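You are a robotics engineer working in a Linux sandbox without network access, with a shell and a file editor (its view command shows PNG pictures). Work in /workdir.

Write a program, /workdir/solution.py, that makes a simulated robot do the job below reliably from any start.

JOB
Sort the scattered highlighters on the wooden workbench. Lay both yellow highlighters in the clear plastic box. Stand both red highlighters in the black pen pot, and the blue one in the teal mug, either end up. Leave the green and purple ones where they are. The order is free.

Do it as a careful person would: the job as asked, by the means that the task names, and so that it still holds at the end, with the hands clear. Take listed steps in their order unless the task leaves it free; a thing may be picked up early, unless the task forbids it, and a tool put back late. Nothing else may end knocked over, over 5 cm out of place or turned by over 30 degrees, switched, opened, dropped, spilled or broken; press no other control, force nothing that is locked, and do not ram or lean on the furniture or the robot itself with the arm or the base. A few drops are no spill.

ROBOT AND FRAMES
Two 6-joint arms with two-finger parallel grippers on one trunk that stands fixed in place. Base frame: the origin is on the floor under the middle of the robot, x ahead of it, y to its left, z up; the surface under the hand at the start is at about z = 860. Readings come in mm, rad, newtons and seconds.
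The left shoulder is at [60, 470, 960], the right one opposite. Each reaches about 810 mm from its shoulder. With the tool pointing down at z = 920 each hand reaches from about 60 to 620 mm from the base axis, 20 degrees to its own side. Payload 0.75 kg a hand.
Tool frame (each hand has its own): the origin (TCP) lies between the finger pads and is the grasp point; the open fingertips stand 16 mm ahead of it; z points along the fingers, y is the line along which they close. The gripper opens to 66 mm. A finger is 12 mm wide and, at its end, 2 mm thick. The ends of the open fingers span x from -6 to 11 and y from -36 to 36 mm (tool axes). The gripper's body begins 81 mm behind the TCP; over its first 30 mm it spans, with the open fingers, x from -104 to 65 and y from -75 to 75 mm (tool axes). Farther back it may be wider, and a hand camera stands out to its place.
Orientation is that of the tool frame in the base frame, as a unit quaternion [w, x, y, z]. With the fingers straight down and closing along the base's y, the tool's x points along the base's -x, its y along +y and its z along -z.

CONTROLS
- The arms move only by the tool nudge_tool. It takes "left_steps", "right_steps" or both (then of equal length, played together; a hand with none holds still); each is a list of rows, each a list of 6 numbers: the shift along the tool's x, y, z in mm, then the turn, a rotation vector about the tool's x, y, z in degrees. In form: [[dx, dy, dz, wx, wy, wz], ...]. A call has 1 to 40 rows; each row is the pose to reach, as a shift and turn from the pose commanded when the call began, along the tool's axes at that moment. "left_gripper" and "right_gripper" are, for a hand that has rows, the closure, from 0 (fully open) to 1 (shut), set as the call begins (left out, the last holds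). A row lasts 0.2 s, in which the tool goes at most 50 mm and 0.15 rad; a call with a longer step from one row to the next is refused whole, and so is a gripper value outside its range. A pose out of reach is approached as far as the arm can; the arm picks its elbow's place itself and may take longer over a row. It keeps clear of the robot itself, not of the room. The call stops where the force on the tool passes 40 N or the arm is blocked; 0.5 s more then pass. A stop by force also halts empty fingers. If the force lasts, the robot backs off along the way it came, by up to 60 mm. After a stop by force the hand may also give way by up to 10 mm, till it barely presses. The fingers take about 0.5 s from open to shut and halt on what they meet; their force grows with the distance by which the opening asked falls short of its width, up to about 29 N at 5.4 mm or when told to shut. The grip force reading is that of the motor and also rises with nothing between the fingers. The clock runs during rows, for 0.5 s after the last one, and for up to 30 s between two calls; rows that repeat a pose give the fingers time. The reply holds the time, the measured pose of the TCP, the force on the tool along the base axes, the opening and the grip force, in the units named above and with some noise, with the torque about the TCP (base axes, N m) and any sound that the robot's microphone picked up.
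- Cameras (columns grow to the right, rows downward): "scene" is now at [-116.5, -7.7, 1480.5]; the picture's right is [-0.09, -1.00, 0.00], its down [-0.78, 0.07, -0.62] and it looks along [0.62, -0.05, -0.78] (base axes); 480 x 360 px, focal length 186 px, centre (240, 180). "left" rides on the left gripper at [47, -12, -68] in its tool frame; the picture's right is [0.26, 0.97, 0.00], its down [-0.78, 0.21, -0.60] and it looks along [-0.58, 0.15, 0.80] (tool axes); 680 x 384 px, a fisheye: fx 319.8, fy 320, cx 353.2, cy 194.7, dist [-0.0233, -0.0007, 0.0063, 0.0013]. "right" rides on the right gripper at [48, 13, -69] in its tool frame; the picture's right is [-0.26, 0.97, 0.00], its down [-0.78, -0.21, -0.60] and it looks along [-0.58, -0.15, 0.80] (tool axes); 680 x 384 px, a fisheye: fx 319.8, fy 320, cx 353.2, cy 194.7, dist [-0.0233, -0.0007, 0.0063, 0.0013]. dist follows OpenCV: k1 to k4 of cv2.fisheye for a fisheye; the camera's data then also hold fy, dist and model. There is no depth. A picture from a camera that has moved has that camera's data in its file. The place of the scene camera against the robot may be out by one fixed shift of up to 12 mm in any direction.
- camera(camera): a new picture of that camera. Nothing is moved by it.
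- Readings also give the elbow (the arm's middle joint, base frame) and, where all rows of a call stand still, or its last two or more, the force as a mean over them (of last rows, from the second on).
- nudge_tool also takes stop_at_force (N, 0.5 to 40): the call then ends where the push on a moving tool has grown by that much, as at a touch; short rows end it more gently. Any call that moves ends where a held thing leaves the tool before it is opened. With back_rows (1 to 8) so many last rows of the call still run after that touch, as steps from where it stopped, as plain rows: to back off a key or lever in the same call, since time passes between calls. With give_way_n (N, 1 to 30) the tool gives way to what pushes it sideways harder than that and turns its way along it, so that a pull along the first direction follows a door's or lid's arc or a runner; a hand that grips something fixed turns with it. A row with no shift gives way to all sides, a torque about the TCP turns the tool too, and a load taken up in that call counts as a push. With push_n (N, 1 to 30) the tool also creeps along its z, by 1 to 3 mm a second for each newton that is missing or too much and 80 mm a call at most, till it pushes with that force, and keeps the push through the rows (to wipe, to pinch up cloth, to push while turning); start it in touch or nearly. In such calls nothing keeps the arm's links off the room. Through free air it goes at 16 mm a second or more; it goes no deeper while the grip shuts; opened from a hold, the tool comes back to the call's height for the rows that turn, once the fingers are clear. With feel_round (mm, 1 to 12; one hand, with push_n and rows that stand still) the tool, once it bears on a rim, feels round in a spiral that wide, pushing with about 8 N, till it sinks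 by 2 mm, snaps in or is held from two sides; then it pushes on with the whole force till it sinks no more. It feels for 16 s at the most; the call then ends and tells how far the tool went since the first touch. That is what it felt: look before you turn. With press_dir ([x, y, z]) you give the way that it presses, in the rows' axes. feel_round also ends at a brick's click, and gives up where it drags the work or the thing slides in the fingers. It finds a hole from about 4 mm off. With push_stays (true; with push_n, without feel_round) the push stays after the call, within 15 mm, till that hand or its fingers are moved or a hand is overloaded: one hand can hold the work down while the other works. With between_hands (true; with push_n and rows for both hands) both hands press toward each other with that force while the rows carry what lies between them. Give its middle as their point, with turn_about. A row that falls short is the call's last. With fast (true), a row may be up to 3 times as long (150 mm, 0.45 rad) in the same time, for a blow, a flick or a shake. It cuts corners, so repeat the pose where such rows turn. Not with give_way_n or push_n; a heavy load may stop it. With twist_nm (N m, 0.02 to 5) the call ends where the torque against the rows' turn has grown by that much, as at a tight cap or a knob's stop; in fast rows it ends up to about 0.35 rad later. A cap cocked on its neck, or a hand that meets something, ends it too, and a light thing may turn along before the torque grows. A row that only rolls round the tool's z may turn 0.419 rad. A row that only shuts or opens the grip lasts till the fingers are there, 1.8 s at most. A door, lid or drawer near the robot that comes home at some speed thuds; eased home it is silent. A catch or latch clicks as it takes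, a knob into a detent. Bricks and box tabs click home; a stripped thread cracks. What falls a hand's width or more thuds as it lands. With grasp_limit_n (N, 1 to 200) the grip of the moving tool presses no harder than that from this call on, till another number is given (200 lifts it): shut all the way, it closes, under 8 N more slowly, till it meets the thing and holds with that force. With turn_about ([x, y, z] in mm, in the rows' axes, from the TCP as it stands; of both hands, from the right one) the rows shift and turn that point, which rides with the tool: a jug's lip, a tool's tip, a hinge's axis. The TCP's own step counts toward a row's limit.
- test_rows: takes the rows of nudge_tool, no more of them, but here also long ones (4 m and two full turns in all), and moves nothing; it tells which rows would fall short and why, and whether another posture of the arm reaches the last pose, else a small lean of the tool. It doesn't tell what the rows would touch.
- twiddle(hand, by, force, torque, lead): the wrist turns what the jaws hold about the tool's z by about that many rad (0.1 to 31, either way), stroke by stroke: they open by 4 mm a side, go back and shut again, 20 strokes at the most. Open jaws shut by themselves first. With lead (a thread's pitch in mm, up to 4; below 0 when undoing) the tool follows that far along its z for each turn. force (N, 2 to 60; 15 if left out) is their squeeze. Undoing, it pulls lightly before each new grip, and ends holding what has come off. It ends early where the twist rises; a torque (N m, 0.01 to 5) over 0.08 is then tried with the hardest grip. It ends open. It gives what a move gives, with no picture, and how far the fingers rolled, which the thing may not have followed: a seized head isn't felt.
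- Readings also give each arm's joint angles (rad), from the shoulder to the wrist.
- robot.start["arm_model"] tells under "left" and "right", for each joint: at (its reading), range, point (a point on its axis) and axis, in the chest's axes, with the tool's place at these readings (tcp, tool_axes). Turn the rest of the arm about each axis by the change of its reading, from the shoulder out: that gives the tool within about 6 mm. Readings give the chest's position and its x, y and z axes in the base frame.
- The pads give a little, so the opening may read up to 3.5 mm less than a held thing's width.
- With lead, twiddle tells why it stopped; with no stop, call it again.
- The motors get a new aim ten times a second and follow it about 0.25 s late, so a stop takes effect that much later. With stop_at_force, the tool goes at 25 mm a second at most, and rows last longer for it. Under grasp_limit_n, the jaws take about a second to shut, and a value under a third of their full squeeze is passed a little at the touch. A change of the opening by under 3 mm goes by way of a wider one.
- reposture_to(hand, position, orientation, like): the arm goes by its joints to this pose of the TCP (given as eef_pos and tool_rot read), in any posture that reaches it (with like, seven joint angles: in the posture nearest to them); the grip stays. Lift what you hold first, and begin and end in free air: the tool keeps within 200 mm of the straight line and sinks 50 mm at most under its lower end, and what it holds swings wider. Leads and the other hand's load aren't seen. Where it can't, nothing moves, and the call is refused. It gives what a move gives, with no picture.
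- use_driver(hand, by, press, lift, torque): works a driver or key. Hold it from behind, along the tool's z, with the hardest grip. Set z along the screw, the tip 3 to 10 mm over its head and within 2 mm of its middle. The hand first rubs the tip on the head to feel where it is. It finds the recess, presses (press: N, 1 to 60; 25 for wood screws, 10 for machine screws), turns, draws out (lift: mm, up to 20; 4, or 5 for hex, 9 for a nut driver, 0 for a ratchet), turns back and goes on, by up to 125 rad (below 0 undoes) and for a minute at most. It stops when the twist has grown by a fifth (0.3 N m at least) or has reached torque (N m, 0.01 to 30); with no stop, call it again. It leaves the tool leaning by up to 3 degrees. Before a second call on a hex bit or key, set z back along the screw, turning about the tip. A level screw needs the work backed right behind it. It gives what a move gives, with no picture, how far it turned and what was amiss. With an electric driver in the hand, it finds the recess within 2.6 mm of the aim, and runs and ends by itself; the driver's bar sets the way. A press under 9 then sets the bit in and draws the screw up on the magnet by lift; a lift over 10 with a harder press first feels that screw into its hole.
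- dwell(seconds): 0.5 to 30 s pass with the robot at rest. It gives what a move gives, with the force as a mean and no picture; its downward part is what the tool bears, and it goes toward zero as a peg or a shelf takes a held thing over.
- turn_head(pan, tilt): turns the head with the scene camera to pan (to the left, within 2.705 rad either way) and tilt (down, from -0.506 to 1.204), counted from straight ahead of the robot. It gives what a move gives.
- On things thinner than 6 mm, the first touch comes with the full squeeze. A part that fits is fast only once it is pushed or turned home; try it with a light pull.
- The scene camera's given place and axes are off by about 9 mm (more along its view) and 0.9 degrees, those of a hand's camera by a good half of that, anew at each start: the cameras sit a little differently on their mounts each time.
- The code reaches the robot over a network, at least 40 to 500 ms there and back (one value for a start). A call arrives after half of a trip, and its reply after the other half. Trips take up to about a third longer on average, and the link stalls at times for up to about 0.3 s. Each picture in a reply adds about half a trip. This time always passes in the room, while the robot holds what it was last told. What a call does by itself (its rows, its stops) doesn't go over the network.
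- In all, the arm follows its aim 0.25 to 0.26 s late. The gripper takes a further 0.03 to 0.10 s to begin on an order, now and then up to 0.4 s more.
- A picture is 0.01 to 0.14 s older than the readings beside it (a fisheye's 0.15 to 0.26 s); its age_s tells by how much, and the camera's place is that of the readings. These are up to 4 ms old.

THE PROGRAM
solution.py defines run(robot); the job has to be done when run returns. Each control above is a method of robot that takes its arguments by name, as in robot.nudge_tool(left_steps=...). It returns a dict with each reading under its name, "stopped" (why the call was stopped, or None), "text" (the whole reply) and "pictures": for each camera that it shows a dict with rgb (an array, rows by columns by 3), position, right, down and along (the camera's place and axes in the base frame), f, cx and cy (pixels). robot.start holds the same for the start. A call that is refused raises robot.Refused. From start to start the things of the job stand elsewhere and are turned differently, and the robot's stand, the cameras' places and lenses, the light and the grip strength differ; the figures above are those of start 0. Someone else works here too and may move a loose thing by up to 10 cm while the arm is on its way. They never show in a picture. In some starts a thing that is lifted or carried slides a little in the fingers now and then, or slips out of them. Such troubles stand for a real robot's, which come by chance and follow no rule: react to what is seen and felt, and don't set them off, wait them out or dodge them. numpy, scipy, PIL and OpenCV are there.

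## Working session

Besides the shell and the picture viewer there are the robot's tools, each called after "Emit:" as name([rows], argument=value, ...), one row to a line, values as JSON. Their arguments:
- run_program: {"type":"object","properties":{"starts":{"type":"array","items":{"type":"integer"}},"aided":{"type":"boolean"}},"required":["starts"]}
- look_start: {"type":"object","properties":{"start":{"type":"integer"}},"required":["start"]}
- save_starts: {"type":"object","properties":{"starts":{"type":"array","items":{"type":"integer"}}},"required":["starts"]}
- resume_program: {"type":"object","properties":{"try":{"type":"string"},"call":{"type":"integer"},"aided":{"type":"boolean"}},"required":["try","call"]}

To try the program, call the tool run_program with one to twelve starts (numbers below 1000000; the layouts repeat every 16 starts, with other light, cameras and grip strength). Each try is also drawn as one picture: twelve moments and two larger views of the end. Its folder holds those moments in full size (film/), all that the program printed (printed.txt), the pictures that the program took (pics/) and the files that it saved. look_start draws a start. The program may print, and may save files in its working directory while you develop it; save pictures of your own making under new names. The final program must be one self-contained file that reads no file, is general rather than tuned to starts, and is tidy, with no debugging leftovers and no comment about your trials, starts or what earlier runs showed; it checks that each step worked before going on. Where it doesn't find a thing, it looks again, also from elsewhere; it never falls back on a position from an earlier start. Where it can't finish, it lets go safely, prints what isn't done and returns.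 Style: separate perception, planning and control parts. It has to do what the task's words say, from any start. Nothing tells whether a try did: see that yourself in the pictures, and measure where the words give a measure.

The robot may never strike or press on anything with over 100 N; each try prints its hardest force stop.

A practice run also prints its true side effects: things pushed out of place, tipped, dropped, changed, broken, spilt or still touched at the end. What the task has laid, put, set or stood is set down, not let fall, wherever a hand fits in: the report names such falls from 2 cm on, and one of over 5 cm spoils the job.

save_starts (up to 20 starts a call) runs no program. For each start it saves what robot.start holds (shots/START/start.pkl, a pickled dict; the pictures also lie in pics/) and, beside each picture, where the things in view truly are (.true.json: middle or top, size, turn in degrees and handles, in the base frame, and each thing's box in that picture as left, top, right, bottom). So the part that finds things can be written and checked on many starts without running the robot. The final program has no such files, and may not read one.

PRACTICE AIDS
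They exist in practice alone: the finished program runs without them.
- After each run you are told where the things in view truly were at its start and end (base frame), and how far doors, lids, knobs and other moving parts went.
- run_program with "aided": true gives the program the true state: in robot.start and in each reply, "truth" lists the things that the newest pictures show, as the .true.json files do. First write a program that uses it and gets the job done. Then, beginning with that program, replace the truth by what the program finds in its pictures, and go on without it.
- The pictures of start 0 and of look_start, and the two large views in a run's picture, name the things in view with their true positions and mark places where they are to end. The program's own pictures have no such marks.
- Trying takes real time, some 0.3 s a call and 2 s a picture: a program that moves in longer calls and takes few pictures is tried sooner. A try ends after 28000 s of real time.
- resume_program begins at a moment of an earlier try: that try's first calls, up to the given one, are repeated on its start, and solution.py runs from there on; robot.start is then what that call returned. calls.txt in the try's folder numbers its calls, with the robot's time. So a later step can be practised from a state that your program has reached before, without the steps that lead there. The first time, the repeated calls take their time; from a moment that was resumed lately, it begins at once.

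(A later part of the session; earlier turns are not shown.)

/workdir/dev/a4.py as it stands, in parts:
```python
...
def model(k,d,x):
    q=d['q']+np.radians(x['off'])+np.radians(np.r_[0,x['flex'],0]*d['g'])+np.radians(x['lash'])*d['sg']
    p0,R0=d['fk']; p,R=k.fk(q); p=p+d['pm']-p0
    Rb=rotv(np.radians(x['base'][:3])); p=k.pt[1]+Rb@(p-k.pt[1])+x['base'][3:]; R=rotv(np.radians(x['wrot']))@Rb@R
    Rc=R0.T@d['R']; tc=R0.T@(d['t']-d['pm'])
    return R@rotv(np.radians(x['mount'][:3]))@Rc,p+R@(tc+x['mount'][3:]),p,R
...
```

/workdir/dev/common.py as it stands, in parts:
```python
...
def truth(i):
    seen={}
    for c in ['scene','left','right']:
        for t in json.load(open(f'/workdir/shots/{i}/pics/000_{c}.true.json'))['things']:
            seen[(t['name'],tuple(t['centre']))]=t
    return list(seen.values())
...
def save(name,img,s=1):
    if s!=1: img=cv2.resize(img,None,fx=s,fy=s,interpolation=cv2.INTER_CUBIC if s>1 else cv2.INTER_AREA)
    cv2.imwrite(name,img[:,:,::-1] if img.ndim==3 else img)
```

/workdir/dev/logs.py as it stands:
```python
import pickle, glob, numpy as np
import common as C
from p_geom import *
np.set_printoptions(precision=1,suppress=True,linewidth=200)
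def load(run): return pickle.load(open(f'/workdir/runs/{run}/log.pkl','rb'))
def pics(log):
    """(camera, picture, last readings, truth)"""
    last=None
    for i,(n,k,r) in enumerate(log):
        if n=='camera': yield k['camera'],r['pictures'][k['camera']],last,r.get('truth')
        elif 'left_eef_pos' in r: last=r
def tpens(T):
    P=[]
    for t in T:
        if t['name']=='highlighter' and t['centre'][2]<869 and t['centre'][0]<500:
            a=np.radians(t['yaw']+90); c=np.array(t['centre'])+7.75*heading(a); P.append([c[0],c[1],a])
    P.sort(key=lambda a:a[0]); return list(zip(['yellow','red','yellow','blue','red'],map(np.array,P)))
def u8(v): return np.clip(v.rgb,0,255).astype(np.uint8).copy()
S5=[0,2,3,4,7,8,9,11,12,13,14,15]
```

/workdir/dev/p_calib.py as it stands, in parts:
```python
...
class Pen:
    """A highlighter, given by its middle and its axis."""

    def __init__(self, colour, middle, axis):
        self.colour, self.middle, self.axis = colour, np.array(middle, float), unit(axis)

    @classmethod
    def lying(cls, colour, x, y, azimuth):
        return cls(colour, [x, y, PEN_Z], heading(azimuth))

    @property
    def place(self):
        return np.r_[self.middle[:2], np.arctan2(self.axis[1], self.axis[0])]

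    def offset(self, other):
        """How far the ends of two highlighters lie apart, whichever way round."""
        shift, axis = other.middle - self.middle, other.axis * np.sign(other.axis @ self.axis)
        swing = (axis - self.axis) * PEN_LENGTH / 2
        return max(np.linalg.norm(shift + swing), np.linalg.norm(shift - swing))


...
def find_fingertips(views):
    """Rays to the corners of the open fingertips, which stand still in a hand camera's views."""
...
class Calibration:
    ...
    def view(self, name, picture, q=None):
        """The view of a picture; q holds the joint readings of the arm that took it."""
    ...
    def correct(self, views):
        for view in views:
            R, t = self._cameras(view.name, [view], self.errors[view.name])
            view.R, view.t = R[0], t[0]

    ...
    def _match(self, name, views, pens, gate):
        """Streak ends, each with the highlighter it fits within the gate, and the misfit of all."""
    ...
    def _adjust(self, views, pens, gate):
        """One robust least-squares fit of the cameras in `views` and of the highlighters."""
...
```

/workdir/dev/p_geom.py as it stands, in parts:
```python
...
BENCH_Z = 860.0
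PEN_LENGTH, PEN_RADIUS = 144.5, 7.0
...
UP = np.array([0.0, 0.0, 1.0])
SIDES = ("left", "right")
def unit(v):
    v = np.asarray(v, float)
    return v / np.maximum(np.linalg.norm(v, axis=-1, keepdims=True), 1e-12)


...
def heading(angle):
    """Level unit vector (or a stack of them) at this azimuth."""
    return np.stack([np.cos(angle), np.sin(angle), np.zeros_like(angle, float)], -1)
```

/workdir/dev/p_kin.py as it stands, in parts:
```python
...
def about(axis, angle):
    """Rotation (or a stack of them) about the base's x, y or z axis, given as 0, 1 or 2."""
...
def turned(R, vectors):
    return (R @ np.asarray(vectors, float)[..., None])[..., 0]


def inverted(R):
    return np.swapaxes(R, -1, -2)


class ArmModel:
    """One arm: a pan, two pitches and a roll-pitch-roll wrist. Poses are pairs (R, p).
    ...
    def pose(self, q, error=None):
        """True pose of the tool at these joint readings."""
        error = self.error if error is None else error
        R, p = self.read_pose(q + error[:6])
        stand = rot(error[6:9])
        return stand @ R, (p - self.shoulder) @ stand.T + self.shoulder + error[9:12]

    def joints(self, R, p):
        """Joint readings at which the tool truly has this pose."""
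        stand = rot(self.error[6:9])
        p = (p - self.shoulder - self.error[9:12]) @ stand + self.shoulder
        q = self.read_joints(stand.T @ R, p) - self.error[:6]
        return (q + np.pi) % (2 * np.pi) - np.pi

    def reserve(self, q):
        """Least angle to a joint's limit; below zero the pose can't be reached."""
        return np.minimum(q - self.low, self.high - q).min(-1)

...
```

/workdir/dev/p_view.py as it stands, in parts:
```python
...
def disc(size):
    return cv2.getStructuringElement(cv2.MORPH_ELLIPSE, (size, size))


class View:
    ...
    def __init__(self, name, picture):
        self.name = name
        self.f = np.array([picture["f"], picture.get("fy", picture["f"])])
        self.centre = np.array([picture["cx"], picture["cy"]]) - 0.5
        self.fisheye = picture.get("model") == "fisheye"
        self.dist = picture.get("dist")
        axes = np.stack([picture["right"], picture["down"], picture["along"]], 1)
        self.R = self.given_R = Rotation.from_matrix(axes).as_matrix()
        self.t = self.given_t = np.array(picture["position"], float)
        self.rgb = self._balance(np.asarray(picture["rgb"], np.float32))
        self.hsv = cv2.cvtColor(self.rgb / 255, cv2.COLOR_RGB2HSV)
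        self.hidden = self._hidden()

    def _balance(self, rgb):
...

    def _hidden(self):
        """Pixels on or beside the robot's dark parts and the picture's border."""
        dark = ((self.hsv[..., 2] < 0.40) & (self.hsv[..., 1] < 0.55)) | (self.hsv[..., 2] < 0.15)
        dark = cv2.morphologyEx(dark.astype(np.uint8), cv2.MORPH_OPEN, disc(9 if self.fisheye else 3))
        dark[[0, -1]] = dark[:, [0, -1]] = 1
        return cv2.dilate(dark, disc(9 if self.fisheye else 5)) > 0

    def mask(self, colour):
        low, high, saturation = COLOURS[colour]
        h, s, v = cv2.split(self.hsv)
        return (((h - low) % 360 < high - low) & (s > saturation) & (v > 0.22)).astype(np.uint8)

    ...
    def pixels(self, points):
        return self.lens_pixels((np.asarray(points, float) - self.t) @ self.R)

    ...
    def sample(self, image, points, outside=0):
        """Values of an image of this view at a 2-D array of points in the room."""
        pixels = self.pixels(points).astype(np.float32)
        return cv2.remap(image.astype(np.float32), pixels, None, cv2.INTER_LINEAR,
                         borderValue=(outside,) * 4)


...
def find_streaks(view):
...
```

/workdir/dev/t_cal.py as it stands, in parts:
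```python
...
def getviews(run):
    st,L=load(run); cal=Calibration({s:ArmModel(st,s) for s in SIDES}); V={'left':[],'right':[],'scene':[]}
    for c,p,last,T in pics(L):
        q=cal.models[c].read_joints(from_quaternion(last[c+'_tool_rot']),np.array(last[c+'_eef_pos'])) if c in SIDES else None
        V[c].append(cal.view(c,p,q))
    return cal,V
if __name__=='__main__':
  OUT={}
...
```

```bash
cd /workdir/dev; cat > t_cal2.py <<'E'
from t_cal import *
import copy
OUT=pickle.load(open('/tmp/CAL.pkl','rb')); rows=[]
for s in S5:
    cal,V=getviews(f'005_start{s}'); err,pens,(a,b,r)=OUT[s]
    for k in err: cal.errors[k][:]=err[k]
    ev=sum(V.values(),[]); cal.correct(ev)
    for v in ev: v.streaks=find_streaks(v)
    for side in SIDES: cal.fingertips[side]=find_fingertips(V[side][:7])
    def rel(pens,side):
        m=cal.models[side]; c=np.mean([p.middle for p in pens if p.colour in (('red',) if side=='left' else ('blue',))],0)
        return m.pose(V[side][8].q)[1]-c
    r0=[rel(pens,side) for side in SIDES]
    if s in (0,9,12):
        g=np.arange(-110,110,1.0); X,Y=np.meshgrid(g,g[20:-20]); bx=[t for t in C.truth(s) if t['name']=='plastic box'][0]
        c=(np.array(bx['centre'][:2])@[1,1j]-b)/r+a; an=np.radians(bx['yaw']+90)-np.angle(r); row=[]
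        for v in (V['left'][11],V['right'][12]):
          for z in (925,863):
            P=np.r_[c.real,c.imag,z]+X[...,None]*heading(an)+Y[...,None]*heading(an+np.pi/2)
            im=cv2.resize(np.clip(v.sample(v.rgb,P),0,255).astype(np.uint8),None,fx=2,fy=2)
            for hx,hy in ((87,66),) if z>900 else ((75,52),): cv2.rectangle(im,(220-2*hx,180-2*hy),(220+2*hx,180+2*hy),(0,0,255),1)
            row.append(im)
        rows.append(np.hstack(row))
    for g in (14,7): pens=cal._adjust(V,pens,g)
    print(s,[(rel(pens,side)-x).round(1).tolist() for side,x in zip(SIDES,r0)],[round(1-cal._match(side,V[side],pens,10)[1]/sum(len(v.streaks) for v in V[side]),2) for side in SIDES])
C.save('/tmp/a.png',np.vstack(rows))
E
python t_cal2.py
```

```text
0 [[0.1, 1.1, 1.7], [-0.1, -0.2, -0.4]] [np.float64(0.78), np.float64(0.62)]
2 [[-0.9, 0.7, 0.1], [-0.3, -0.4, -0.8]] [np.float64(0.77), np.float64(0.65)]
3 [[-0.3, 1.0, 1.5], [-0.9, -0.1, -2.1]] [np.float64(0.73), np.float64(0.7)]
4 [[0.3, 0.0, 1.4], [-0.2, 0.3, -0.1]] [np.float64(0.85), np.float64(0.73)]
7 [[-1.3, 0.5, 0.4], [0.3, -0.2, -1.0]] [np.float64(0.83), np.float64(0.77)]
8 [[-0.9, -0.5, 0.7], [0.5, 0.9, -3.6]] [np.float64(0.82), np.float64(0.72)]
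9 [[-1.9, 0.3, 0.1], [-0.2, -0.3, -1.4]] [np.float64(0.81), np.float64(0.76)]
11 [[-0.9, 0.1, 0.8], [-0.8, -0.4, -1.3]] [np.float64(0.78), np.float64(0.68)]
12 [[-0.8, 0.6, 0.7], [-1.0, -1.4, 1.4]] [np.float64(0.84), np.float64(0.68)]
13 [[-0.0, 1.0, 1.4], [-0.6, 0.2, -0.3]] [np.float64(0.81), np.float64(0.69)]
14 [[-0.9, 0.4, 0.5], [-0.3, -0.3, -0.9]] [np.float64(0.84), np.float64(0.74)]
15 [[-1.8, 0.6, -0.4], [-0.2, 0.2, -0.8]] [np.float64(0.82), np.float64(0.71)]
```

View /tmp/a.png

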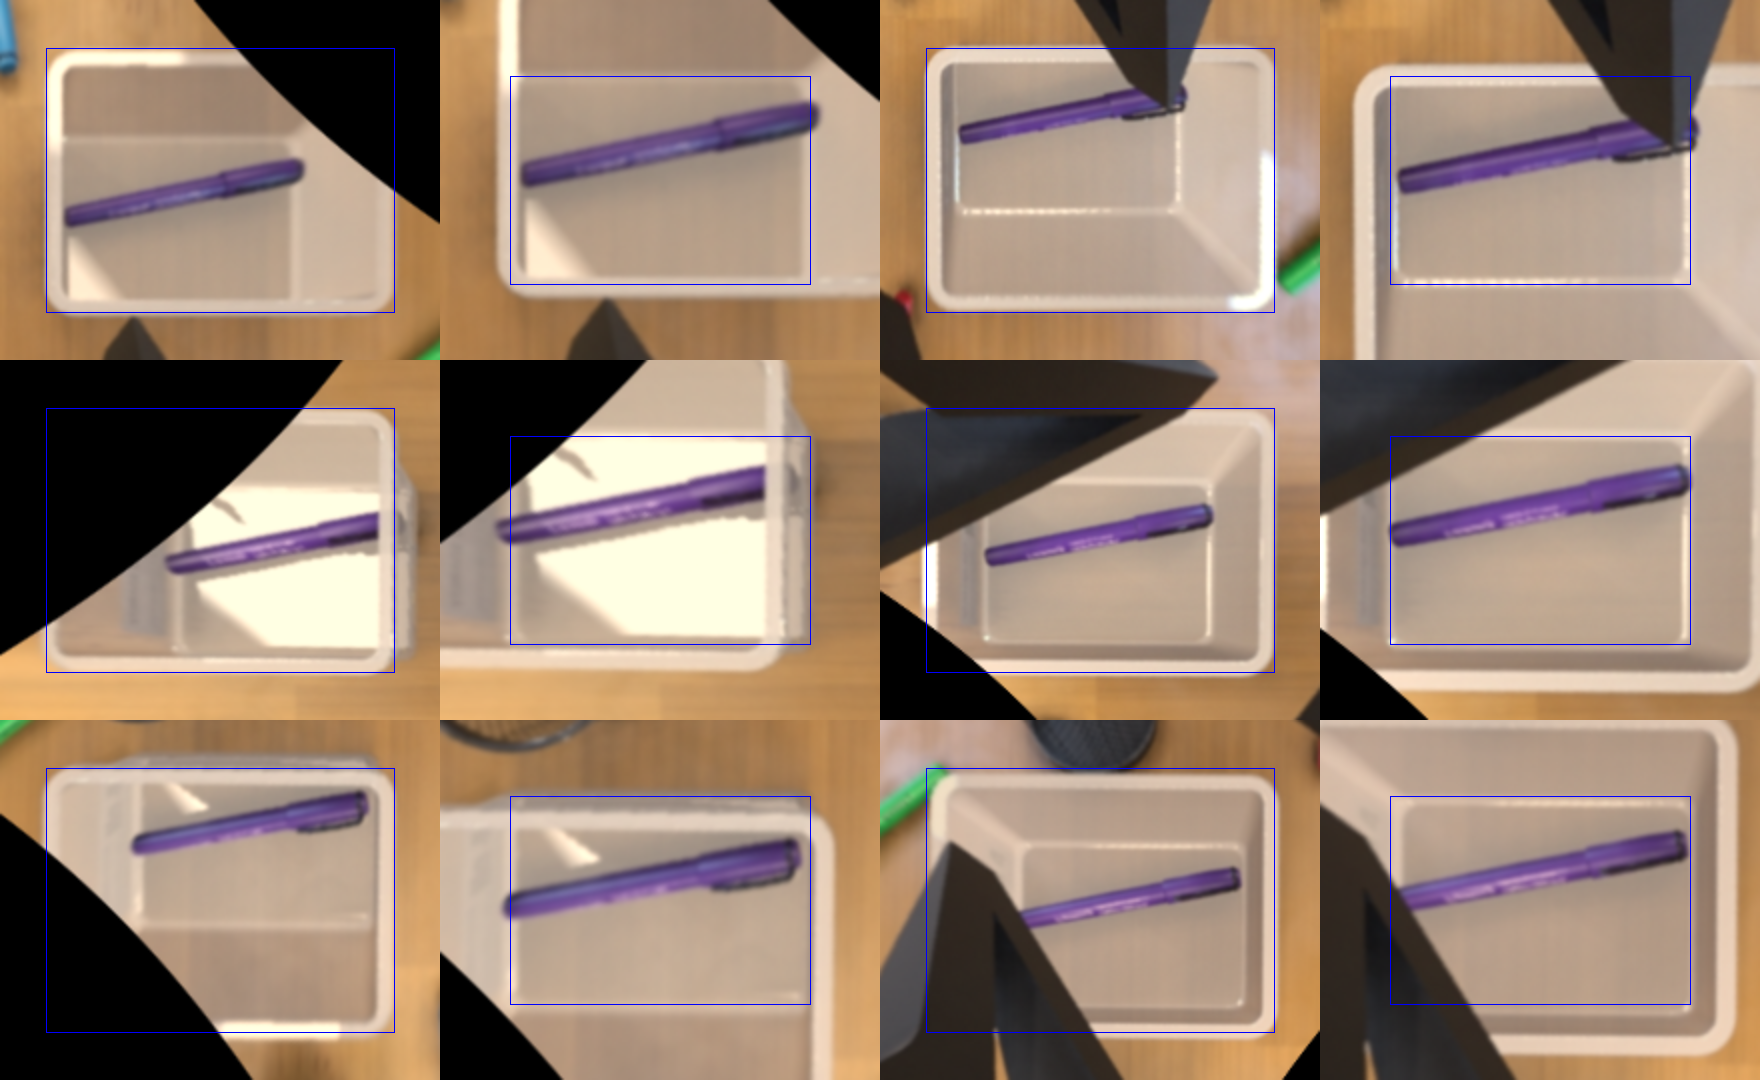

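```bash
cd /workdir/dev; cat > p_cont.py <<'E'
from p_calib import *
# ----------------------------------------------------------------------------
# Perception: the containers
# ----------------------------------------------------------------------------
def wall_distance(beside, above):
    """Distance to a wall from a point that far beside its face and above its top."""
    return np.where((beside > 0) & (above > 0), np.hypot(beside, above), np.maximum(beside, above))


def band(values, low, high):
    """Weights, summing to one, of the cells whose value lies between the bounds."""
    weight = np.clip(np.minimum(values - low, high - values) / 2 + 0.5, 0, 1)
    return weight / weight.sum()


def ridges(view, channel, points, cell):
    """Bright (+1) and dark (-1) lines of a colour channel, seen on a level grid of points."""
    image = view.sample(np.log(view.rgb[..., channel] + 12), points)
    fine, broad = (cv2.GaussianBlur(image, (0, 0), sigma / cell) for sigma in (1.5, 6))
    return np.tanh((fine - broad) / 0.08)


class Container:
    """An upright container at `place` (x, y, azimuth), found by matching its outline."""

    SURE = 0.45  # least score of a match

    def __init__(self):
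        self.place = None
        self.scene_bias = np.zeros(3)  # what to add to the scene camera's estimate
        self.contents = []

    @property
    def foot(self):
        return np.r_[self.place[:2], BENCH_Z]

    def local(self, points):
        return np.moveaxis((points - self.foot) @ about(2, self.place[2]), -1, 0)

    def match(self, views, centre, span, cell, azimuths):
        """The best place within a span of the centre, and its score for each view that sees it."""
        rim = int(self.EXTENT / cell)
        count = (np.asarray(span) / cell).astype(int) + rim
        x, y = np.meshgrid(*(np.arange(-n, n + 1) * cell for n in count), indexing="ij")
        grid = np.stack([x + centre[0], y + centre[1], np.zeros_like(x)], -1)
        evidence = np.mean([self.evidence(view, grid, cell) for view in views], 0)
        x, y = np.meshgrid(*[np.arange(-rim, rim + 1) * cell] * 2, indexing="ij")
        best = (-np.inf, None)
        for azimuth in azimuths:
            c, s = np.cos(azimuth), np.sin(azimuth)
            score = sum(cv2.matchTemplate(image.astype(np.float32), weights.astype(np.float32),
                                          cv2.TM_CCORR)
                        for image, weights in zip(evidence, self.outline(c * x + s * y, c * y - s * x)))
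            i, j = np.unravel_index(score.argmax(), score.shape)
            if score[i, j] > best[0]:
                best = (score[i, j], np.r_[grid[i + rim, j + rim, :2], azimuth])
        return best[1], best[0]

    def refine(self, views, place, span=8):
        return self.match(views, place, (span, span), 1.0, place[2] + self.FINE_TURNS)

    def search(self, views, centre, span):
        return self.refine(views, self.match(views, centre, span, 2.5, self.COARSE_TURNS)[0])


class Box(Container):
    NAME = "plastic box"
    HALF, CORNER, FLANGE, TAPER = np.array([87.0, 66.0]), 12.0, 7.0, 0.137
    TOP, FLOOR, EXTENT = BENCH_Z + 66, BENCH_Z + 4, 120
    COARSE_TURNS, FINE_TURNS = np.radians(np.arange(0, 180, 4)), np.radians(np.arange(-4, 4.1, 1))

    def beyond_rim(self, x, y):
        return wall_distance(np.abs(x) - self.HALF[0] + self.CORNER,
                             np.abs(y) - self.HALF[1] + self.CORNER) - self.CORNER

    def evidence(self, view, grid, cell):
        rim = grid + (self.TOP - 1) * UP
        clear = view.sample(~view.hidden, rim)
        milky = (view.hsv[..., 1] < 0.36) & ((view.hsv[..., 0] - 300) % 360 < 130)
        return [ridges(view, 2, rim, cell) * clear, (2 * view.sample(milky, rim) - 1) * clear]

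    def outline(self, x, y):
        out = self.beyond_rim(x, y)
        return [0.55 * band(out, -self.FLANGE, 0) - 0.25 * band(out, 1, 6), 0.2 * band(out, -99, 0)]

    def surrounds(self, point):
        return self.beyond_rim(*self.local(point)[:2]) < 0

    def distance(self, points):
        """Signed distance to the walls."""
        x, y, z = self.local(points)
        above, out = z + BENCH_Z - self.TOP, self.beyond_rim(x, y)
        inside = -out - self.FLANGE + self.TAPER * np.minimum(above, 0)
        return wall_distance(np.maximum(out, inside), above)


class Cup(Container):
    """A round container for standing highlighters."""

    EXTENT, COARSE_TURNS, FINE_TURNS = 55, np.zeros(1), np.zeros(1)

    def surrounds(self, point):
        return np.hypot(*self.local(point)[:2]) < self.OUTER

    def distance(self, points):
        """Signed distance to the wall."""
        radius = np.hypot(points[..., 0] - self.place[0], points[..., 1] - self.place[1])
        beside = np.maximum(radius - self.OUTER, self.INNER - radius)
        return wall_distance(beside, points[..., 2] - self.TOP)


class Pot(Cup):
    NAME = "pen pot"
    INNER, OUTER, TOP, FLOOR = 37.0, 40.0, BENCH_Z + 98, BENCH_Z + 4

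    def evidence(self, view, grid, cell):
        rim, base = grid + (self.TOP - 1) * UP, grid + (BENCH_Z + 3) * UP
        dark = np.clip((105 - view.rgb[..., 0]) / 25, -1, 1)
        return [-ridges(view, 0, rim, cell) * view.sample(view.framed, rim),
                view.sample(dark * view.framed, base)]

    def outline(self, x, y):
        radius = np.hypot(x, y)
        return [0.4 * band(radius, 36.5, 40.5) - 0.2 * band(radius, 43, 49),
                0.2 * band(radius, -9, 36) - 0.2 * band(radius, 44, 52)]


class Mug(Cup):
    NAME = "mug"
    INNER, OUTER, TOP, FLOOR = 35.0, 39.0, BENCH_Z + 95, BENCH_Z + 7
    HANDLE_REACH, HANDLE_TOP = 77.0, BENCH_Z + 88

    def __init__(self):
        super().__init__()
        self.handle = np.zeros(0)  # the azimuths at which the handle may be

    def evidence(self, view, grid, cell):
        teal = 2.0 * view.mask("teal") - 1
        white = 2.0 * (view.hsv[..., 1] < 0.33) - 1
        return [view.sample(white * ~view.hidden, grid + self.TOP * UP),
                view.sample(teal * ~view.hidden, grid + (BENCH_Z + 3) * UP)]

    def outline(self, x, y):
        radius = np.hypot(x, y)
        return [0.25 * band(radius, 20, 35) - 0.25 * band(radius, 39, 47),
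                0.3 * band(radius, 20, 37) - 0.2 * band(radius, 42, 50)]

    def find_handle(self, view):
        """Keep the azimuths at which the view doesn't show bare bench in the handle's place."""
        azimuths = np.radians(np.arange(0, 360, 10))
        bow = np.array([[58, 80], [71, 66], [72, 50], [62, 33]])
        points = self.foot + heading(azimuths)[:, None] * bow[:, :1] + UP * bow[:, 1:]
        hue, saturation = view.hsv[..., 0], view.hsv[..., 1]
        bench = cv2.erode(((hue < 60) & (saturation > 0.33) & ~view.hidden).astype(np.uint8), disc(3))
        self.handle = azimuths[view.sample(bench, points).mean(1) < 0.15]

    def distance(self, points):
        """Signed distance to the wall and the handle."""
        distance = super().distance(points)
        if len(self.handle):
            x, y = points[..., 0] - self.place[0], points[..., 1] - self.place[1]
            turns = np.radians(np.arange(360))[:, None] - self.handle
            apart = np.arccos(np.cos(turns)).min(1)[np.degrees(np.arctan2(y, x)).astype(int)]
            radius = np.hypot(x, y)
            beside = np.maximum.reduce([radius * apart - 9, radius - self.HANDLE_REACH,
                                        self.INNER - radius])
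            distance = np.minimum(distance, wall_distance(beside, points[..., 2] - self.HANDLE_TOP))
        return distance
E
python - <<'E'
s=open('p_view.py').read()
a=s.index('    def _hidden(self):'); b=s.index('    def mask(self')
s=s[:a]+'''    def _framed(self):
        """Pixels well inside the picture and the fisheye's image circle."""
        rows, columns = np.indices(self.rgb.shape[:2])
        framed = np.zeros(rows.shape, bool)
        framed[3:-3, 3:-3] = True
        if self.fisheye:
            framed &= np.hypot(columns - self.centre[0], rows - self.centre[1]) < 1.02 * self.f[0]
        return framed

    def _hidden(self):
        """Pixels on or beside dark things, such as the robot's parts, or out of the frame."""
        dark = ((self.hsv[..., 2] < 0.40) & (self.hsv[..., 1] < 0.55)) | (self.hsv[..., 2] < 0.15)
        dark = cv2.morphologyEx(dark.astype(np.uint8), cv2.MORPH_OPEN, disc(9 if self.fisheye else 3))
        return (cv2.dilate(dark, disc(9 if self.fisheye else 5)) > 0) | ~self.framed

'''+s[b:]
s=s.replace('        self.hidden = self._hidden()\n','        self.framed = self._framed()\n        self.hidden = self._hidden()\n')
open('p_view.py','w').write(s)
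E
cat > t_cont.py <<'E'
from t_cal import *
from p_cont import *
OUT=pickle.load(open('/tmp/CAL.pkl','rb')); rows=[]
for s in S5:
    cal,V=getviews(f'005_start{s}'); err,pens,(a,b,r)=OUT[s]
    for k in err: cal.errors[k][:]=err[k]
    cal.correct(sum(V.values(),[])); out=f'{s:2d} '; t0=time.time()
    for K in (Box(),Pot(),Mug()):
        T=[t for t in C.truth(s) if t['name']==K.NAME][0]; c=(np.array(T['centre'][:2])@[1,1j]-b)/r+a; tr=np.array([c.real,c.imag,np.radians(T['yaw']+90)-np.angle(r)])
        def d(p): 
            e=p-tr; e[2]=(np.degrees(e[2])+90)%180-90; return e[:3 if K.NAME[1]=='l' else 2].round().astype(int)
        v=V['scene'][0]; p,sc=K.search([v],(550,0),(350,520)); K.place=p
        if K.NAME=='mug': K.find_handle(v); hd=f" h{len(K.handle)} {np.degrees(np.arccos(np.cos(K.handle-np.radians(T['yaw'])))).min(initial=999):.0f}"
        else: hd=''
        hv=V['left'][:7]*(K.NAME!='mug')+V['right'][:7]*(K.NAME!='pen pot'); p2,sc2=K.refine(hv,p,14)
        h0=v.hidden.copy(); f0=v.framed.copy(); uv=v.pixels(K.foot+40*UP).astype(int); m=np.ones(h0.shape,np.uint8); cv2.circle(m,tuple(map(int,uv)),22 if K.NAME[1]=='l' else 16,0,-1); v.hidden=h0|(m==0); v.framed=f0&(m>0)
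        sc3=K.search([v],(550,0),(350,520))[1]; v.hidden=h0; v.framed=f0
        out+=f'| {K.NAME[-3:]} {d(p)} {sc:.2f}/{sc3:.2f} hand {d(p2)} {sc2:.2f}{hd}'
    print(out,'t%.1f'%(time.time()-t0),flush=True)
E
python t_cont.py; python - <<'E'
import sys; sys.path.insert(0,'/workdir/dev')
from t_cal import *
cal,V=getviews('005_start3')
for s in SIDES:
    v=V[s][1]; r=np.hypot(*(np.indices(v.rgb.shape[:2])[::-1]-v.centre[:,None,None])); print([ (k,int(np.percentile(v.rgb[...,0][(r>k)&(r<k+3)],90))) for k in range(320,380,8)])
E
```

```text
 0 | box [-1  2  0] 0.73/0.40 hand [0 1 0] 0.30| pot [-5  0] 0.72/0.36 hand [-6 -1] 0.44| mug [-14 -14] 0.48/0.13 hand [-10 -15] 0.32 h18 1 t1.0
 2 | box [ 0 -1  0] 0.67/0.33 hand [0 0 0] 0.34| pot [-4  1] 0.72/0.38 hand [-4  0] 0.53| mug [21  0] 0.50/0.18 hand [26  5] 0.09 h14 0 t1.0
 3 | box [-1  0  0] 0.75/0.32 hand [0 0 0] 0.34| pot [-4 -1] 0.71/0.41 hand [-5  0] 0.40| mug [ -6 -18] 0.50/0.17 hand [ -2 -18] 0.32 h18 5 t1.0
 4 | box [-1  0  1] 0.74/0.35 hand [1 1 1] 0.36| pot [-7 -2] 0.79/0.42 hand [-5 -1] 0.50| mug [21  2] 0.53/0.15 hand [24 -2] 0.29 h16 4 t1.0
 7 | box [1 0 0] 0.71/0.34 hand [1 1 0] 0.36| pot [-4  0] 0.69/0.45 hand [-4  0] 0.53| mug [ 13 -17] 0.56/0.17 hand [ 17 -14] 0.42 h15 3 t1.0
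 8 | box [3 0 0] 0.71/0.33 hand [2 0 0] 0.26| pot [-5  0] 0.76/0.41 hand [-7  0] 0.33| mug [  0 -22] 0.56/0.12 hand [  0 -21] 0.31 h19 3 t1.1
 9 | box [ 2 -1  1] 0.65/0.33 hand [1 0 1] 0.36| pot [-4  0] 0.74/0.37 hand [-5 -2] 0.44| mug [14 12] 0.50/0.16 hand [14 12] 0.37 h15 44 t1.0
11 | box [-2  1  0] 0.77/0.37 hand [ 0  1 -1] 0.39| pot [-5  0] 0.78/0.38 hand [-5  0] 0.44| mug [-15  -3] 0.62/0.22 hand [-12   1] 0.17 h13 4 t1.0
12 | box [ 2 -1  1] 0.81/0.29 hand [1 1 1] 0.35| pot [-3  0] 0.72/0.44 hand [-5  3] 0.40| mug [ 4 14] 0.58/0.13 hand [ 2 18] 0.38 h16 0 t1.0
13 | box [0 1 1] 0.68/0.33 hand [0 1 1] 0.33| pot [-3  1] 0.68/0.37 hand [-4  0] 0.39| mug [  0 -21] 0.51/0.22 hand [  2 -23] 0.25 h19 4 t1.0
14 | box [ 0 -1  0] 0.68/0.33 hand [1 0 1] 0.33| pot [-5  0] 0.72/0.40 hand [-5  0] 0.49| mug [ 0 15] 0.45/0.16 hand [ 3 17] 0.38 h18 3 t0.9
15 | box [1 0 0] 0.78/0.36 hand [0 1 0] 0.33| pot [-4  0] 0.78/0.42 hand [-5 -2] 0.53| mug [17 10] 0.52/0.17 hand [16 11] 0.36 h17 4 t0.9
[(320, 232), (328, 228), (336, 216), (344, 217), (352, 96), (360, 0), (368, 0), (376, 0)]
[(320, 198), (328, 200), (336, 203), (344, 205), (352, 95), (360, 0), (368, 0), (376, 0)]
```

```bash
cd /workdir/dev; cat > t_h.py <<'E'
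from t_cal import *
from p_cont import *
OUT=pickle.load(open('/tmp/CAL.pkl','rb')); row=[]
for s in (9,13):
    cal,V=getviews(f'005_start{s}'); err,pens,(a,b,r)=OUT[s]
    for k in err: cal.errors[k][:]=err[k]
    cal.correct(sum(V.values(),[]))
    for K,side in ((Mug(),'right'),(Pot(),'left')):
        T=[t for t in C.truth(s) if t['name']==K.NAME][0]; c=(np.array(T['centre'][:2])@[1,1j]-b)/r+a; an=np.radians(T['yaw'])-np.angle(r); c=np.array([c.real,c.imag,860])
        if side=='right': c-=19*heading(an)
        X,Z=np.meshgrid(np.arange(-60,90,.5),np.arange(125,-25,-.5)); best=[]
        for v in V[side]:
            d=unit((c-v.t)*[1,1,0]); h=heading(an) if side=='right' else np.cross(d,UP); P=c+X[...,None]*h+Z[...,None]*UP
            best.append((v.sample(v.framed&((v.hsv[...,2]>.3)|(v.hsv[...,1]>.5)),P).mean()*abs(np.cross(unit(c+50*UP-v.t),h)[2]),v,P))
        _,v,P=max(best,key=lambda b:b[0]); im=np.clip(v.sample(v.rgb,P),0,255).astype(np.uint8)
        for x,z in ([[58, 80], [71, 66], [72, 50], [62, 33],[39,95],[-39,95],[39,0],[-39,0]] if side=='right' else [[40,98],[-40,98],[40,0],[-40,0]]): cv2.circle(im,(2*(x+60),2*(125-z)),2,(255,0,0),-1)
        row.append(im)
C.save('/tmp/a.png',np.hstack(row),1.3)
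E
python t_h.py
```

```text
(no output)
```

View /tmp/a.png

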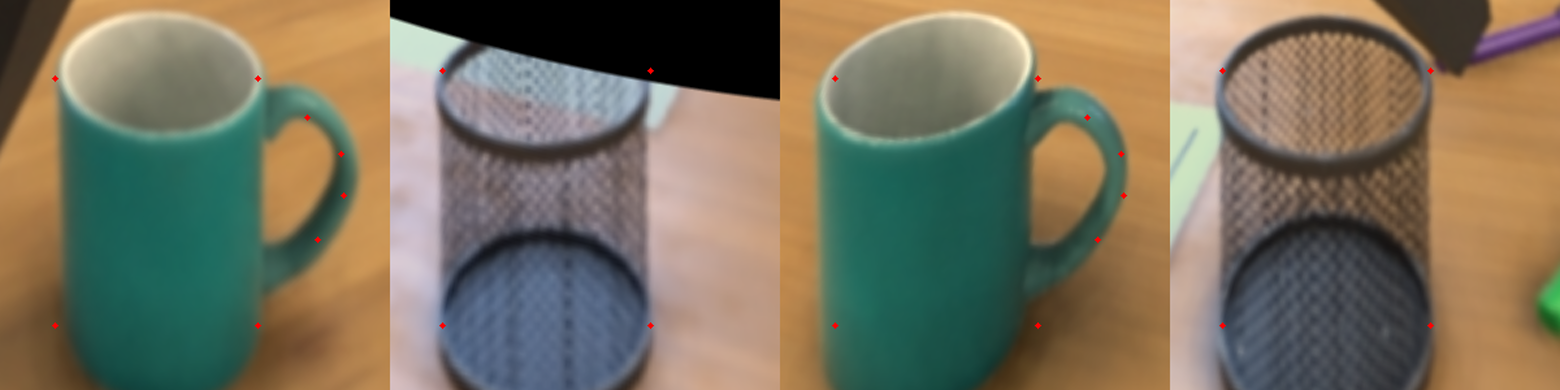

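```bash
cd /workdir/dev; python - <<'E'
s=open('p_cont.py').read()
s=s.replace("rim, base = grid + (self.TOP - 1) * UP, grid + (BENCH_Z + 3) * UP","rim, base = grid + (self.TOP - 4) * UP, grid + BENCH_Z * UP")
a=s.index('    def find_handle'); b=s.index('    def distance(self, points):\n        """Signed distance to the wall and the handle')
s=s[:a]+'''    def find_handle(self, view):
        """Keep the azimuth at which the handle shows, or else all in line with the mug's body."""
        azimuths = np.radians(np.arange(0, 360, 10))
        bow = np.array([[58, 85], [69, 74], [73, 58], [69, 42], [60, 30]])
        points = self.foot + heading(azimuths)[:, None] * bow[:, :1] + UP * bow[:, 1:]
        aside = np.abs((points - self.foot) @ unit(np.cross(self.foot - view.t, UP)))
        hue = view.hsv[..., 0]
        teal = cv2.dilate(((hue > 75) & (hue < 190)).astype(np.uint8), disc(3))
        score = np.where(aside > self.OUTER + 6, view.sample(teal, points), 0.55).mean(1)
        self.handle = azimuths[score > score.max() - 0.12]

'''+s[b:]
s=s.replace('''    SURE = 0.45  # least score of a match
''','''    SURE = 0.47  # least score of a match
''').replace('''    HANDLE_REACH, HANDLE_TOP = 77.0, BENCH_Z + 88
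''','''    HANDLE_REACH, HANDLE_TOP = 77.0, BENCH_Z + 91
    SURE = 0.32
''')
s=s.replace('''        self.scene_bias = np.zeros(3)  # what to add to the scene camera's estimate
''','')
open('p_cont.py','w').write(s)
s=open('p_view.py').read().replace('< 1.02 * self.f[0]','< 1.07 * self.f[0]'); open('p_view.py','w').write(s)
s=open('p_calib.py').read()
s=s.replace('''    """A highlighter, given by its middle and its axis."""''','''    """A highlighter (or a stack of candidates for one), given by its middle and its axis."""''')
s=s.replace('''    def offset(self, other):''','''    def __getitem__(self, index):
        return Pen(self.colour, self.middle[index], self.axis[index])

    def points(self, along):
        """Points on the axis at these distances from the middle."""
        return self.middle[..., None, :] + np.asarray(along)[:, None] * self.axis[..., None, :]

    def moved(self, R, p):
        return Pen(self.colour, p + turned(R, self.middle), turned(R, self.axis))

    def distance(self, points):
        """Signed distance to the surface."""
        points, reach = points - self.middle, PEN_LENGTH / 2 - PEN_RADIUS
        nearest = np.clip(points @ self.axis, -reach, reach)[..., None] * self.axis
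        return np.linalg.norm(points - nearest, axis=-1) - PEN_RADIUS

    def offset(self, other):''')
open('p_calib.py','w').write(s)
E
cat > p_plan.py <<'E'
from p_cont import *
# ----------------------------------------------------------------------------
# Planning: clearances
# ----------------------------------------------------------------------------
PICK_OPENING, HELD_OPENING, BOX_OPENING, CUP_OPENING = 38.0, 15.0, 24.0, 30.0
FAR_AWAY = 45.0  # clearances are not told apart beyond this
PEN_SPINE = np.linspace(-1, 1, 14) * (PEN_LENGTH / 2 - PEN_RADIUS)


def block(*spans):
    return np.array(list(itertools.product(*(np.linspace(*span) for span in spans))))


HAND_BODY = np.concatenate([  # rail, both cameras and the motor, in the tool frame
    block((-27, 27, 3), (-75, 75, 11), (-81, -81, 1)), block((-27, 27, 2), (-75, 75, 5), (-110, -110, 1)),
    block((42, 65, 3), (-22, 22, 3), (-85, -64, 2)), block((-106, -45, 4), (-22, 22, 3), (-135, -86, 2)),
    block((-28, 28, 2), (-28, 28, 2), (-230, -140, 4))])


def finger_points(opening):
    points = []
    for z in np.linspace(16, -72, 10):
        wide, thick = np.interp(z, [-54, 16], [29, 7]), np.interp(z, [-44, 16], [23, 2])
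        outline = [(-wide, 0), (-wide, thick), (0, thick), (wide, thick), (wide, 0)]
        points += [(x, side * (opening / 2 + y), z) for x, y in outline for side in (-1, 1)]
    return np.array(points)


def hand_points(opening):
    return np.concatenate([finger_points(opening), HAND_BODY])


def carried(points, R, p):
    """Points of the tool frame in the room, for a stack of tool poses."""
    return points @ inverted(R) + p[..., None, :]


def clearance(points, things):
    """For each candidate (first axis), the least distance of its points to the things."""
    points = points.reshape(len(points), -1, 3)
    low = points[..., 2] < BENCH_Z + PEN_LENGTH + FAR_AWAY
    near = points[low]
    least = np.full(len(near), FAR_AWAY)
    for thing in things:
        centre, size = (thing.middle, 75) if isinstance(thing, Pen) else (thing.foot + 50 * UP, 120)
        close = ((near - centre) ** 2).sum(1) < (size + FAR_AWAY) ** 2
        least[close] = np.minimum(least[close], thing.distance(near[close]))
    distance = np.full(low.shape, FAR_AWAY)
    distance[low] = least
    return distance.min(1)


def lowest(points):
    return points[..., 2].reshape(len(points), -1).min(1)


# ----------------------------------------------------------------------------
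# Planning: grasps and placements
# ----------------------------------------------------------------------------
INFEASIBLE = 100.0


def wanting(value, need, like):
    """Cost of a margin: none from `like` on, 4 at `need`, and infeasible below."""
    return 4 * (np.maximum(like - value, 0) / (like - need)) ** 2 + INFEASIBLE * (value < need)


def sign_of(value):
    return np.where(value < 0, -1.0, 1.0)


def flat(x, z):
    return np.stack([x, np.zeros_like(x), z], -1)


def tool_for(hold, pen, approach):
    """The tool pose that brings the held highlighter to `pen`, the fingers coming along `approach`."""
    def frame(axis, toward):
        normal = unit(toward - (toward * axis).sum(-1, keepdims=True) * axis)
        return np.stack([axis, normal, np.cross(axis, normal)], -1)

    R = frame(pen.axis, approach) @ inverted(frame(hold.axis, UP))
    return R, pen.middle - turned(R, hold.middle)


def from_above(axis, roll):
    """Downward, then rolled about a level axis."""
    return np.sin(roll)[..., None] * np.cross(UP, axis) - np.cos(roll)[..., None] * UP


class Pick:
    """Ways to grip a lying highlighter. Poses: hover, near, grasp, lifted.

    The hold is the highlighter in the tool frame, its axis toward the end that the fingers lean to.
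    """

    # which end, which way round the tool, its lean, grip behind the middle, roll about the axis
    BOUNDS = np.array([[-1, 1], [-1, 1], [0, 0.72], [-15, 56], [-0.3, 0.3]])

    def __init__(self, pen, obstacles):
        self.pen = pen
        self.obstacles = [thing for thing in obstacles if thing is not pen]

    def hold(self, x):
        _, flip, lean, behind, _ = x.T
        axis = flat(sign_of(flip) * np.cos(lean), np.sin(lean))
        deep = 16 - PEN_RADIUS * (1 - np.sin(lean)) / np.cos(lean)  # with a fingertip on the bench
        return Pen(self.pen.colour, flat(0 * deep, deep) + behind[:, None] * axis, axis)

    def poses(self, x):
        hold = self.hold(x)
        axis = sign_of(x[:, :1]) * self.pen.axis
        R, p = tool_for(hold, Pen(None, self.pen.middle, axis), from_above(axis, x[:, 4]))
        back = np.where(x[:, 1:2] < 0, -R[..., 2], UP)  # keeps it in the hand camera's view
        p = np.stack([p + 75 * back, p + 26 * back, p, p + 45 * UP], 1)
        return np.repeat(R[:, None], 4, 1), p

    def cost(self, x, R, p):
        _, _, lean, behind, roll = x.T
        hand = carried(hand_points(PICK_OPENING), R[:, :3], p[:, :3])
        body = carried(HAND_BODY, R[:, 2], p[:, 2])
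        return (wanting(clearance(hand, self.obstacles), 1, 14) + wanting(lowest(body) - BENCH_Z, 9, 24)
                + (lean / 0.55) ** 4 + (roll / 0.1) ** 2 + (np.maximum(behind - 46, 0) / 7) ** 2)


class Lay:
    """Ways to lay a held highlighter in the box. Poses: from above the rim down to the floor."""

    # which way round, along, across, turn, roll, height over the floor; at the top, more turn and roll
    BOUNDS = np.array([[-1, 1], [-12, 12], [-35, 35], [-0.6, 0.6], [-0.6, 0.6], [3, 40],
                       [-0.3, 0.3], [-0.5, 0.5]])
    SHARES = np.array([1, 0.7, 0.35, 0])
    OPENING = BOX_OPENING

    def __init__(self, box, obstacles):
        self.box = box
        self.pens = [thing for thing in obstacles if isinstance(thing, Pen)]
        self.walls = [thing for thing in obstacles if not isinstance(thing, Pen)]

    def pen(self, x):
        way, along, across, turn, _, height, more_turn, _ = x.T[..., None]
        box, floor = self.box, self.box.FLOOR + PEN_RADIUS + height
        inward = 1 - 0.5 * self.SHARES
        middle = np.stack([along * inward, across * inward,
                           floor + (box.TOP + 24 - floor) * self.SHARES - BENCH_Z], -1)
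        axis = sign_of(way)[..., None] * heading(box.place[2] + turn + more_turn * self.SHARES)
        return Pen(None, box.foot + turned(about(2, box.place[2]), middle), axis)

    def poses(self, x, hold):
        pen = self.pen(x)
        return tool_for(hold[:, None], pen, from_above(pen.axis, x[:, 4:5] + x[:, 7:8] * self.SHARES))

    def cost(self, x, R, p):
        spine = self.pen(x).points(PEN_SPINE)
        hand = carried(hand_points(self.OPENING), R, p)
        at_rim = spine[:, 1] * [1, 1, 0] + (self.box.TOP - 3) * UP
        return (wanting(clearance(at_rim, [self.box]) - PEN_RADIUS, 3, 14)
                + wanting(clearance(spine[:, 2:], [self.box]) - PEN_RADIUS, -2, 5) / 2
                + wanting(clearance(spine[:, 3], self.pens) - PEN_RADIUS, -1, 3)
                + wanting(clearance(hand, self.walls), 2, 13)
                + wanting(clearance(hand[:, 3], self.pens), -2, 3) / 2
                + wanting(lowest(hand[:, 3]) - self.box.FLOOR, 0, 3)
                + (x[:, 5] / 9) ** 2 + (np.maximum(x[:, 5] - 17, 0) / 4) ** 2)


class Stand:
    """Ways to stand a held highlighter in a cup. Poses: from above the rim down to the floor."""

    # the fingers' azimuth; the foot ahead of and beside the centre; lean ahead and aside; height
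    BOUNDS = np.array([[-np.pi, np.pi], [-24, 24], [-24, 24], [-0.25, 0.25], [-0.15, 0.15], [3, 40]])
    SHARES = np.array([1, 0.65, 0.3, 0])
    OPENING = CUP_OPENING

    def __init__(self, cup, obstacles, leave_room):
        self.cup, self.leave_room = cup, leave_room
        self.pens = [thing for thing in obstacles if isinstance(thing, Pen)]
        self.walls = [thing for thing in obstacles if not isinstance(thing, Pen)]

    def pen(self, x):
        forward = heading(x[:, :1])
        sideways = np.cross(UP, forward)
        _, ahead, beside, lean_ahead, lean_aside, height = x.T[..., None, None]
        axis = -unit(UP + lean_ahead * forward + lean_aside * sideways)
        floor = self.cup.FLOOR + height
        rise = floor + (self.cup.TOP + 20 - floor) * self.SHARES[:, None] - BENCH_Z
        foot = self.cup.foot + ahead * forward + beside * sideways + rise * UP
        return Pen(None, foot - axis * PEN_LENGTH / 2, axis + 0 * foot)

    def poses(self, x, hold):
        return tool_for(hold[:, None], self.pen(x), heading(x[:, :1]))

    def cost(self, x, R, p):
        _, ahead, beside, lean_ahead, lean_aside, height = x.T
        spine = self.pen(x).points(PEN_SPINE)
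        hand = carried(hand_points(self.OPENING), R, p)
        cost = (wanting(clearance(spine[:, 1:], [self.cup]) - PEN_RADIUS, 3, 18)
                + wanting(clearance(spine, self.pens) - PEN_RADIUS, -4, 10)
                + wanting(clearance(hand, self.walls), 5, 20)
                + wanting(clearance(hand, self.pens), -3, 8)
                + wanting(lowest(hand) - BENCH_Z, 20, 40)
                + (height / 8) ** 2 + (lean_aside / 0.1) ** 2 + (lean_ahead / 0.2) ** 2)
        if self.leave_room:  # it is to come to rest against the far wall
            cost += ((ahead - 11) / 3) ** 2 + (beside / 4) ** 2 + ((lean_ahead - 0.12) / 0.025) ** 2
        return cost


def best_of(cost, bounds, first=6000, rounds=7):
    """Parameters of least cost within bounds, by sampling and then varying the best samples."""
    random = np.random.default_rng(0)
    low, high = bounds.T
    x = random.uniform(low, high, (first, len(low)))
    costs = cost(x)
    for step in 0.16 * 0.72 ** np.arange(rounds):
        keep = np.argsort(costs)[:25]
        varied = np.repeat(x[keep], 14, 0)
        change = random.normal(size=varied.shape) * (random.random(varied.shape) < 0.6)
        varied = np.clip(varied + change * step * (high - low), low, high)
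        x, costs = np.concatenate([x[keep], varied]), np.concatenate([costs[keep], cost(varied)])
    return x[[costs.argmin()]], costs.min()


def stage_costs(model, stages):
    """Summed cost of stages (kind, parameters, poses); clearances are reckoned only within reach."""
    cost = 0
    for _, _, poses in stages:
        q = model.joints(*poses)
        swing = np.abs(np.diff(q, axis=1)).max((1, 2))
        cost = cost + wanting(model.reserve(q).min(1), 0, 0.3) + wanting(-swing, -0.7, -0.35)
    worthwhile = np.argsort(cost)[:700]
    worthwhile = worthwhile[cost[worthwhile] < INFEASIBLE]
    total = cost + 20 * INFEASIBLE
    if len(worthwhile):
        total[worthwhile] = cost[worthwhile] + sum(
            kind.cost(x[worthwhile], R[worthwhile], p[worthwhile]) for kind, x, (R, p) in stages)
    return total


def plan_transfer(model, pick, place):
    """The grip that suits both picking up and putting down: (cost, parameters of the pick)."""
    cut = len(pick.BOUNDS)

    def cost(x):
        grip, rest = x[:, :cut], x[:, cut:]
        return stage_costs(model, [(pick, grip, pick.poses(grip)),
                                   (place, rest, place.poses(rest, pick.hold(grip)))])

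    x, least = best_of(cost, np.concatenate([pick.BOUNDS, place.BOUNDS]), 30000, 10)
    return least, x[:, :cut]


def plan_place(model, place, hold):
    """How to put down what is held so: (cost, parameters)."""
    def cost(x):
        return stage_costs(model, [(place, x, place.poses(x, hold[None]))])

    x, least = best_of(cost, place.BOUNDS, 12000, 10)
    return least, x
E
cat > t_plan.py <<'E'
from logs import *
from p_plan import *
import time,sys
def world(s):
    T=C.truth(s); Ks=[]
    for K in (Box(),Pot(),Mug()):
        t=[t for t in T if t['name']==K.NAME][0]; K.place=np.r_[t['centre'][:2],np.radians(t['yaw']+90)]
        if K.NAME=='mug': K.place[:2]-=19*heading(np.radians(t['yaw']))[:2]; K.handle=np.radians([t['yaw']])
        Ks.append(K)
    t=[t for t in T if t['name']=='highlighter' and t['centre'][2]>869][0]; u=heading(np.radians(t['yaw']+90))
    Ks[0].contents=[Pen('purple',np.array(t['centre'])+7.75*u,u)]
    return Ks,[Pen.lying(c,*p) for c,p in tpens(T)]
np.set_printoptions(precision=2)
if __name__=='__main__':
  for s in map(int,sys.argv[1:]):
    st=C.load(s); M={k:ArmModel(st,k) for k in SIDES}; Ks,pens=world(s)
    for pen in list(pens):
        K=Ks[['yellow','red','blue'].index(pen.colour)]; ob=Ks+pens+sum((k.contents for k in Ks),[]); t=time.time()
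        pick=Pick(pen,ob); ob=pick.obstacles
        place=Lay(K,ob) if pen.colour=='yellow' else Stand(K,ob,pen.colour=='red' and not K.contents)
        R={k:plan_transfer(M[k],pick,place) for k in SIDES}; k=min(R,key=lambda k:R[k][0]); c,x=R[k]
        c2,y=plan_place(M[k],place,pick.hold(x)[0]); p=place.pen(y)[0,-1]; p.colour=pen.colour
        if pen.colour=='yellow' and y[0,5]<12: p.middle[2]=871
        K.contents.append(p); pens.remove(pen)
        print(s,pen.colour[0],k[0],[round(float(r[0])) for r in R.values()],'%.1f'%c2,np.sign(x[0,:2]).astype(int),x[0,2:],y[0],'t%.1f'%(time.time()-t),flush=True)
E
python t_plan.py 0 2 8 11 12
```

```text
0 y r [7, 5] 4.6 [1 1] [ 0.45 20.95 -0.03] [ 0.54 -0.09 19.63  0.18  0.38 13.91  0.17  0.15] t2.8
0 r l [2, 2115] 1.8 [ 1 -1] [ 0.28 46.81 -0.  ] [ 0.62  9.86 -0.18  0.11  0.    3.  ] t1.6
0 y l [9, 13] 7.8 [-1  1] [ 0.47 25.77 -0.02] [  0.46  -0.53 -26.03  -0.24  -0.45  19.17  -0.08  -0.13] t2.9
0 b r [2220, 0] 0.4 [1 1] [ 0.   47.22 -0.01] [ -0.73 -11.23   0.08   0.     0.     3.09] t2.0
0 r l [1, 2117] 0.6 [1 1] [ 0.1  46.87 -0.03] [  0.46 -13.45  -0.06   0.03  -0.     4.14] t1.8
2 y r [112, 1] 0.6 [ 1 -1] [ 0.01 17.41  0.02] [ 0.48 -0.57 11.79 -0.38  0.32  6.89 -0.13  0.17] t2.9
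2 r l [2, 61] 1.8 [-1  1] [ 0.2  46.62 -0.01] [ 0.5   9.87  0.05  0.11 -0.    3.34] t1.9
2 y r [112, 3] 2.7 [ 1 -1] [ 0.03 22.37 -0.01] [ 0.33 -1.09  3.39 -0.38  0.29 14.21 -0.23  0.13] t3.1
2 b r [2230, 0] 0.1 [ 1 -1] [ 0.2  43.89 -0.01] [ 1.   -7.06  1.48  0.   -0.    3.  ] t1.7
2 r l [1, 9] 0.5 [1 1] [ 0.05 48.78 -0.01] [  0.59 -13.1    0.02   0.     0.     4.1 ] t2.2
8 y l [4, 23] 2.8 [1 1] [ 0.31  9.13 -0.01] [ 0.98  0.03  7.94 -0.23  0.37 12.49 -0.3   0.3 ] t2.9
8 r l [2, 2230] 1.8 [ 1 -1] [ 0.26 47.05  0.01] [-0.95  9.86 -0.03  0.11  0.    3.  ] t1.6
8 y l [7, 23] 4.8 [-1  1] [ 0.53  1.14 -0.03] [  0.06  -0.27 -16.98  -0.21   0.16  16.49  -0.3    0.4 ] t3.0
8 b r [6, 1] 0.4 [1 1] [ 0.   47.16 -0.07] [ -0.49 -11.14  -0.05  -0.     0.     3.24] t2.4
8 r l [0, 2230] 0.2 [ 1 -1] [ 0.28 46.6   0.  ] [ -0.85 -12.83   0.22   0.02  -0.     3.  ] t1.6
11 y l [1, 3] 0.8 [-1  1] [ 0.39 14.71 -0.02] [-0.83  0.05 17.7  -0.27 -0.22  5.84 -0.18 -0.15] t3.0
11 r l [2, 350] 1.8 [ 1 -1] [ 0.32 46.86  0.  ] [-1.38  9.92  0.09  0.11  0.    3.  ] t1.8
11 y l [4, 4] 3.4 [-1  1] [ 0.4  14.89 -0.  ] [-0.36  0.    8.28 -0.27 -0.11 13.83  0.   -0.31] t3.3
11 b r [2115, 0] 0.1 [1 1] [ 0.17 46.13  0.  ] [ 1.01  0.35  1.55 -0.    0.    3.  ] t1.6
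11 r l [0, 2115] 0.2 [-1 -1] [ 0.29 46.44  0.01] [ -1.55 -12.45  -2.53   0.01   0.     3.  ] t1.7
12 y r [9, 2] 0.9 [1 1] [ 0.47 -1.28  0.01] [-0.5   0.01 10.55 -0.26  0.1   5.53 -0.26  0.4 ] t3.2
12 r l [2, 38] 1.8 [-1  1] [ 0.23 46.07 -0.04] [-0.06  9.88 -0.07  0.11 -0.    3.33] t1.9
12 y r [11, 3] 3.4 [1 1] [ 0.07 16.05 -0.  ] [-0.4   0.99 -9.63 -0.39  0.42 16.25 -0.16  0.34] t3.1
12 b r [2230, 0] 0.1 [-1  1] [ 0.2  45.23 -0.  ] [-0.23 -1.71 -7.    0.    0.    3.  ] t1.8
12 r l [0, 6] 0.2 [-1 -1] [ 0.27 46.62 -0.01] [  0.04 -12.76   1.23   0.01   0.     3.  ] t2.1
```

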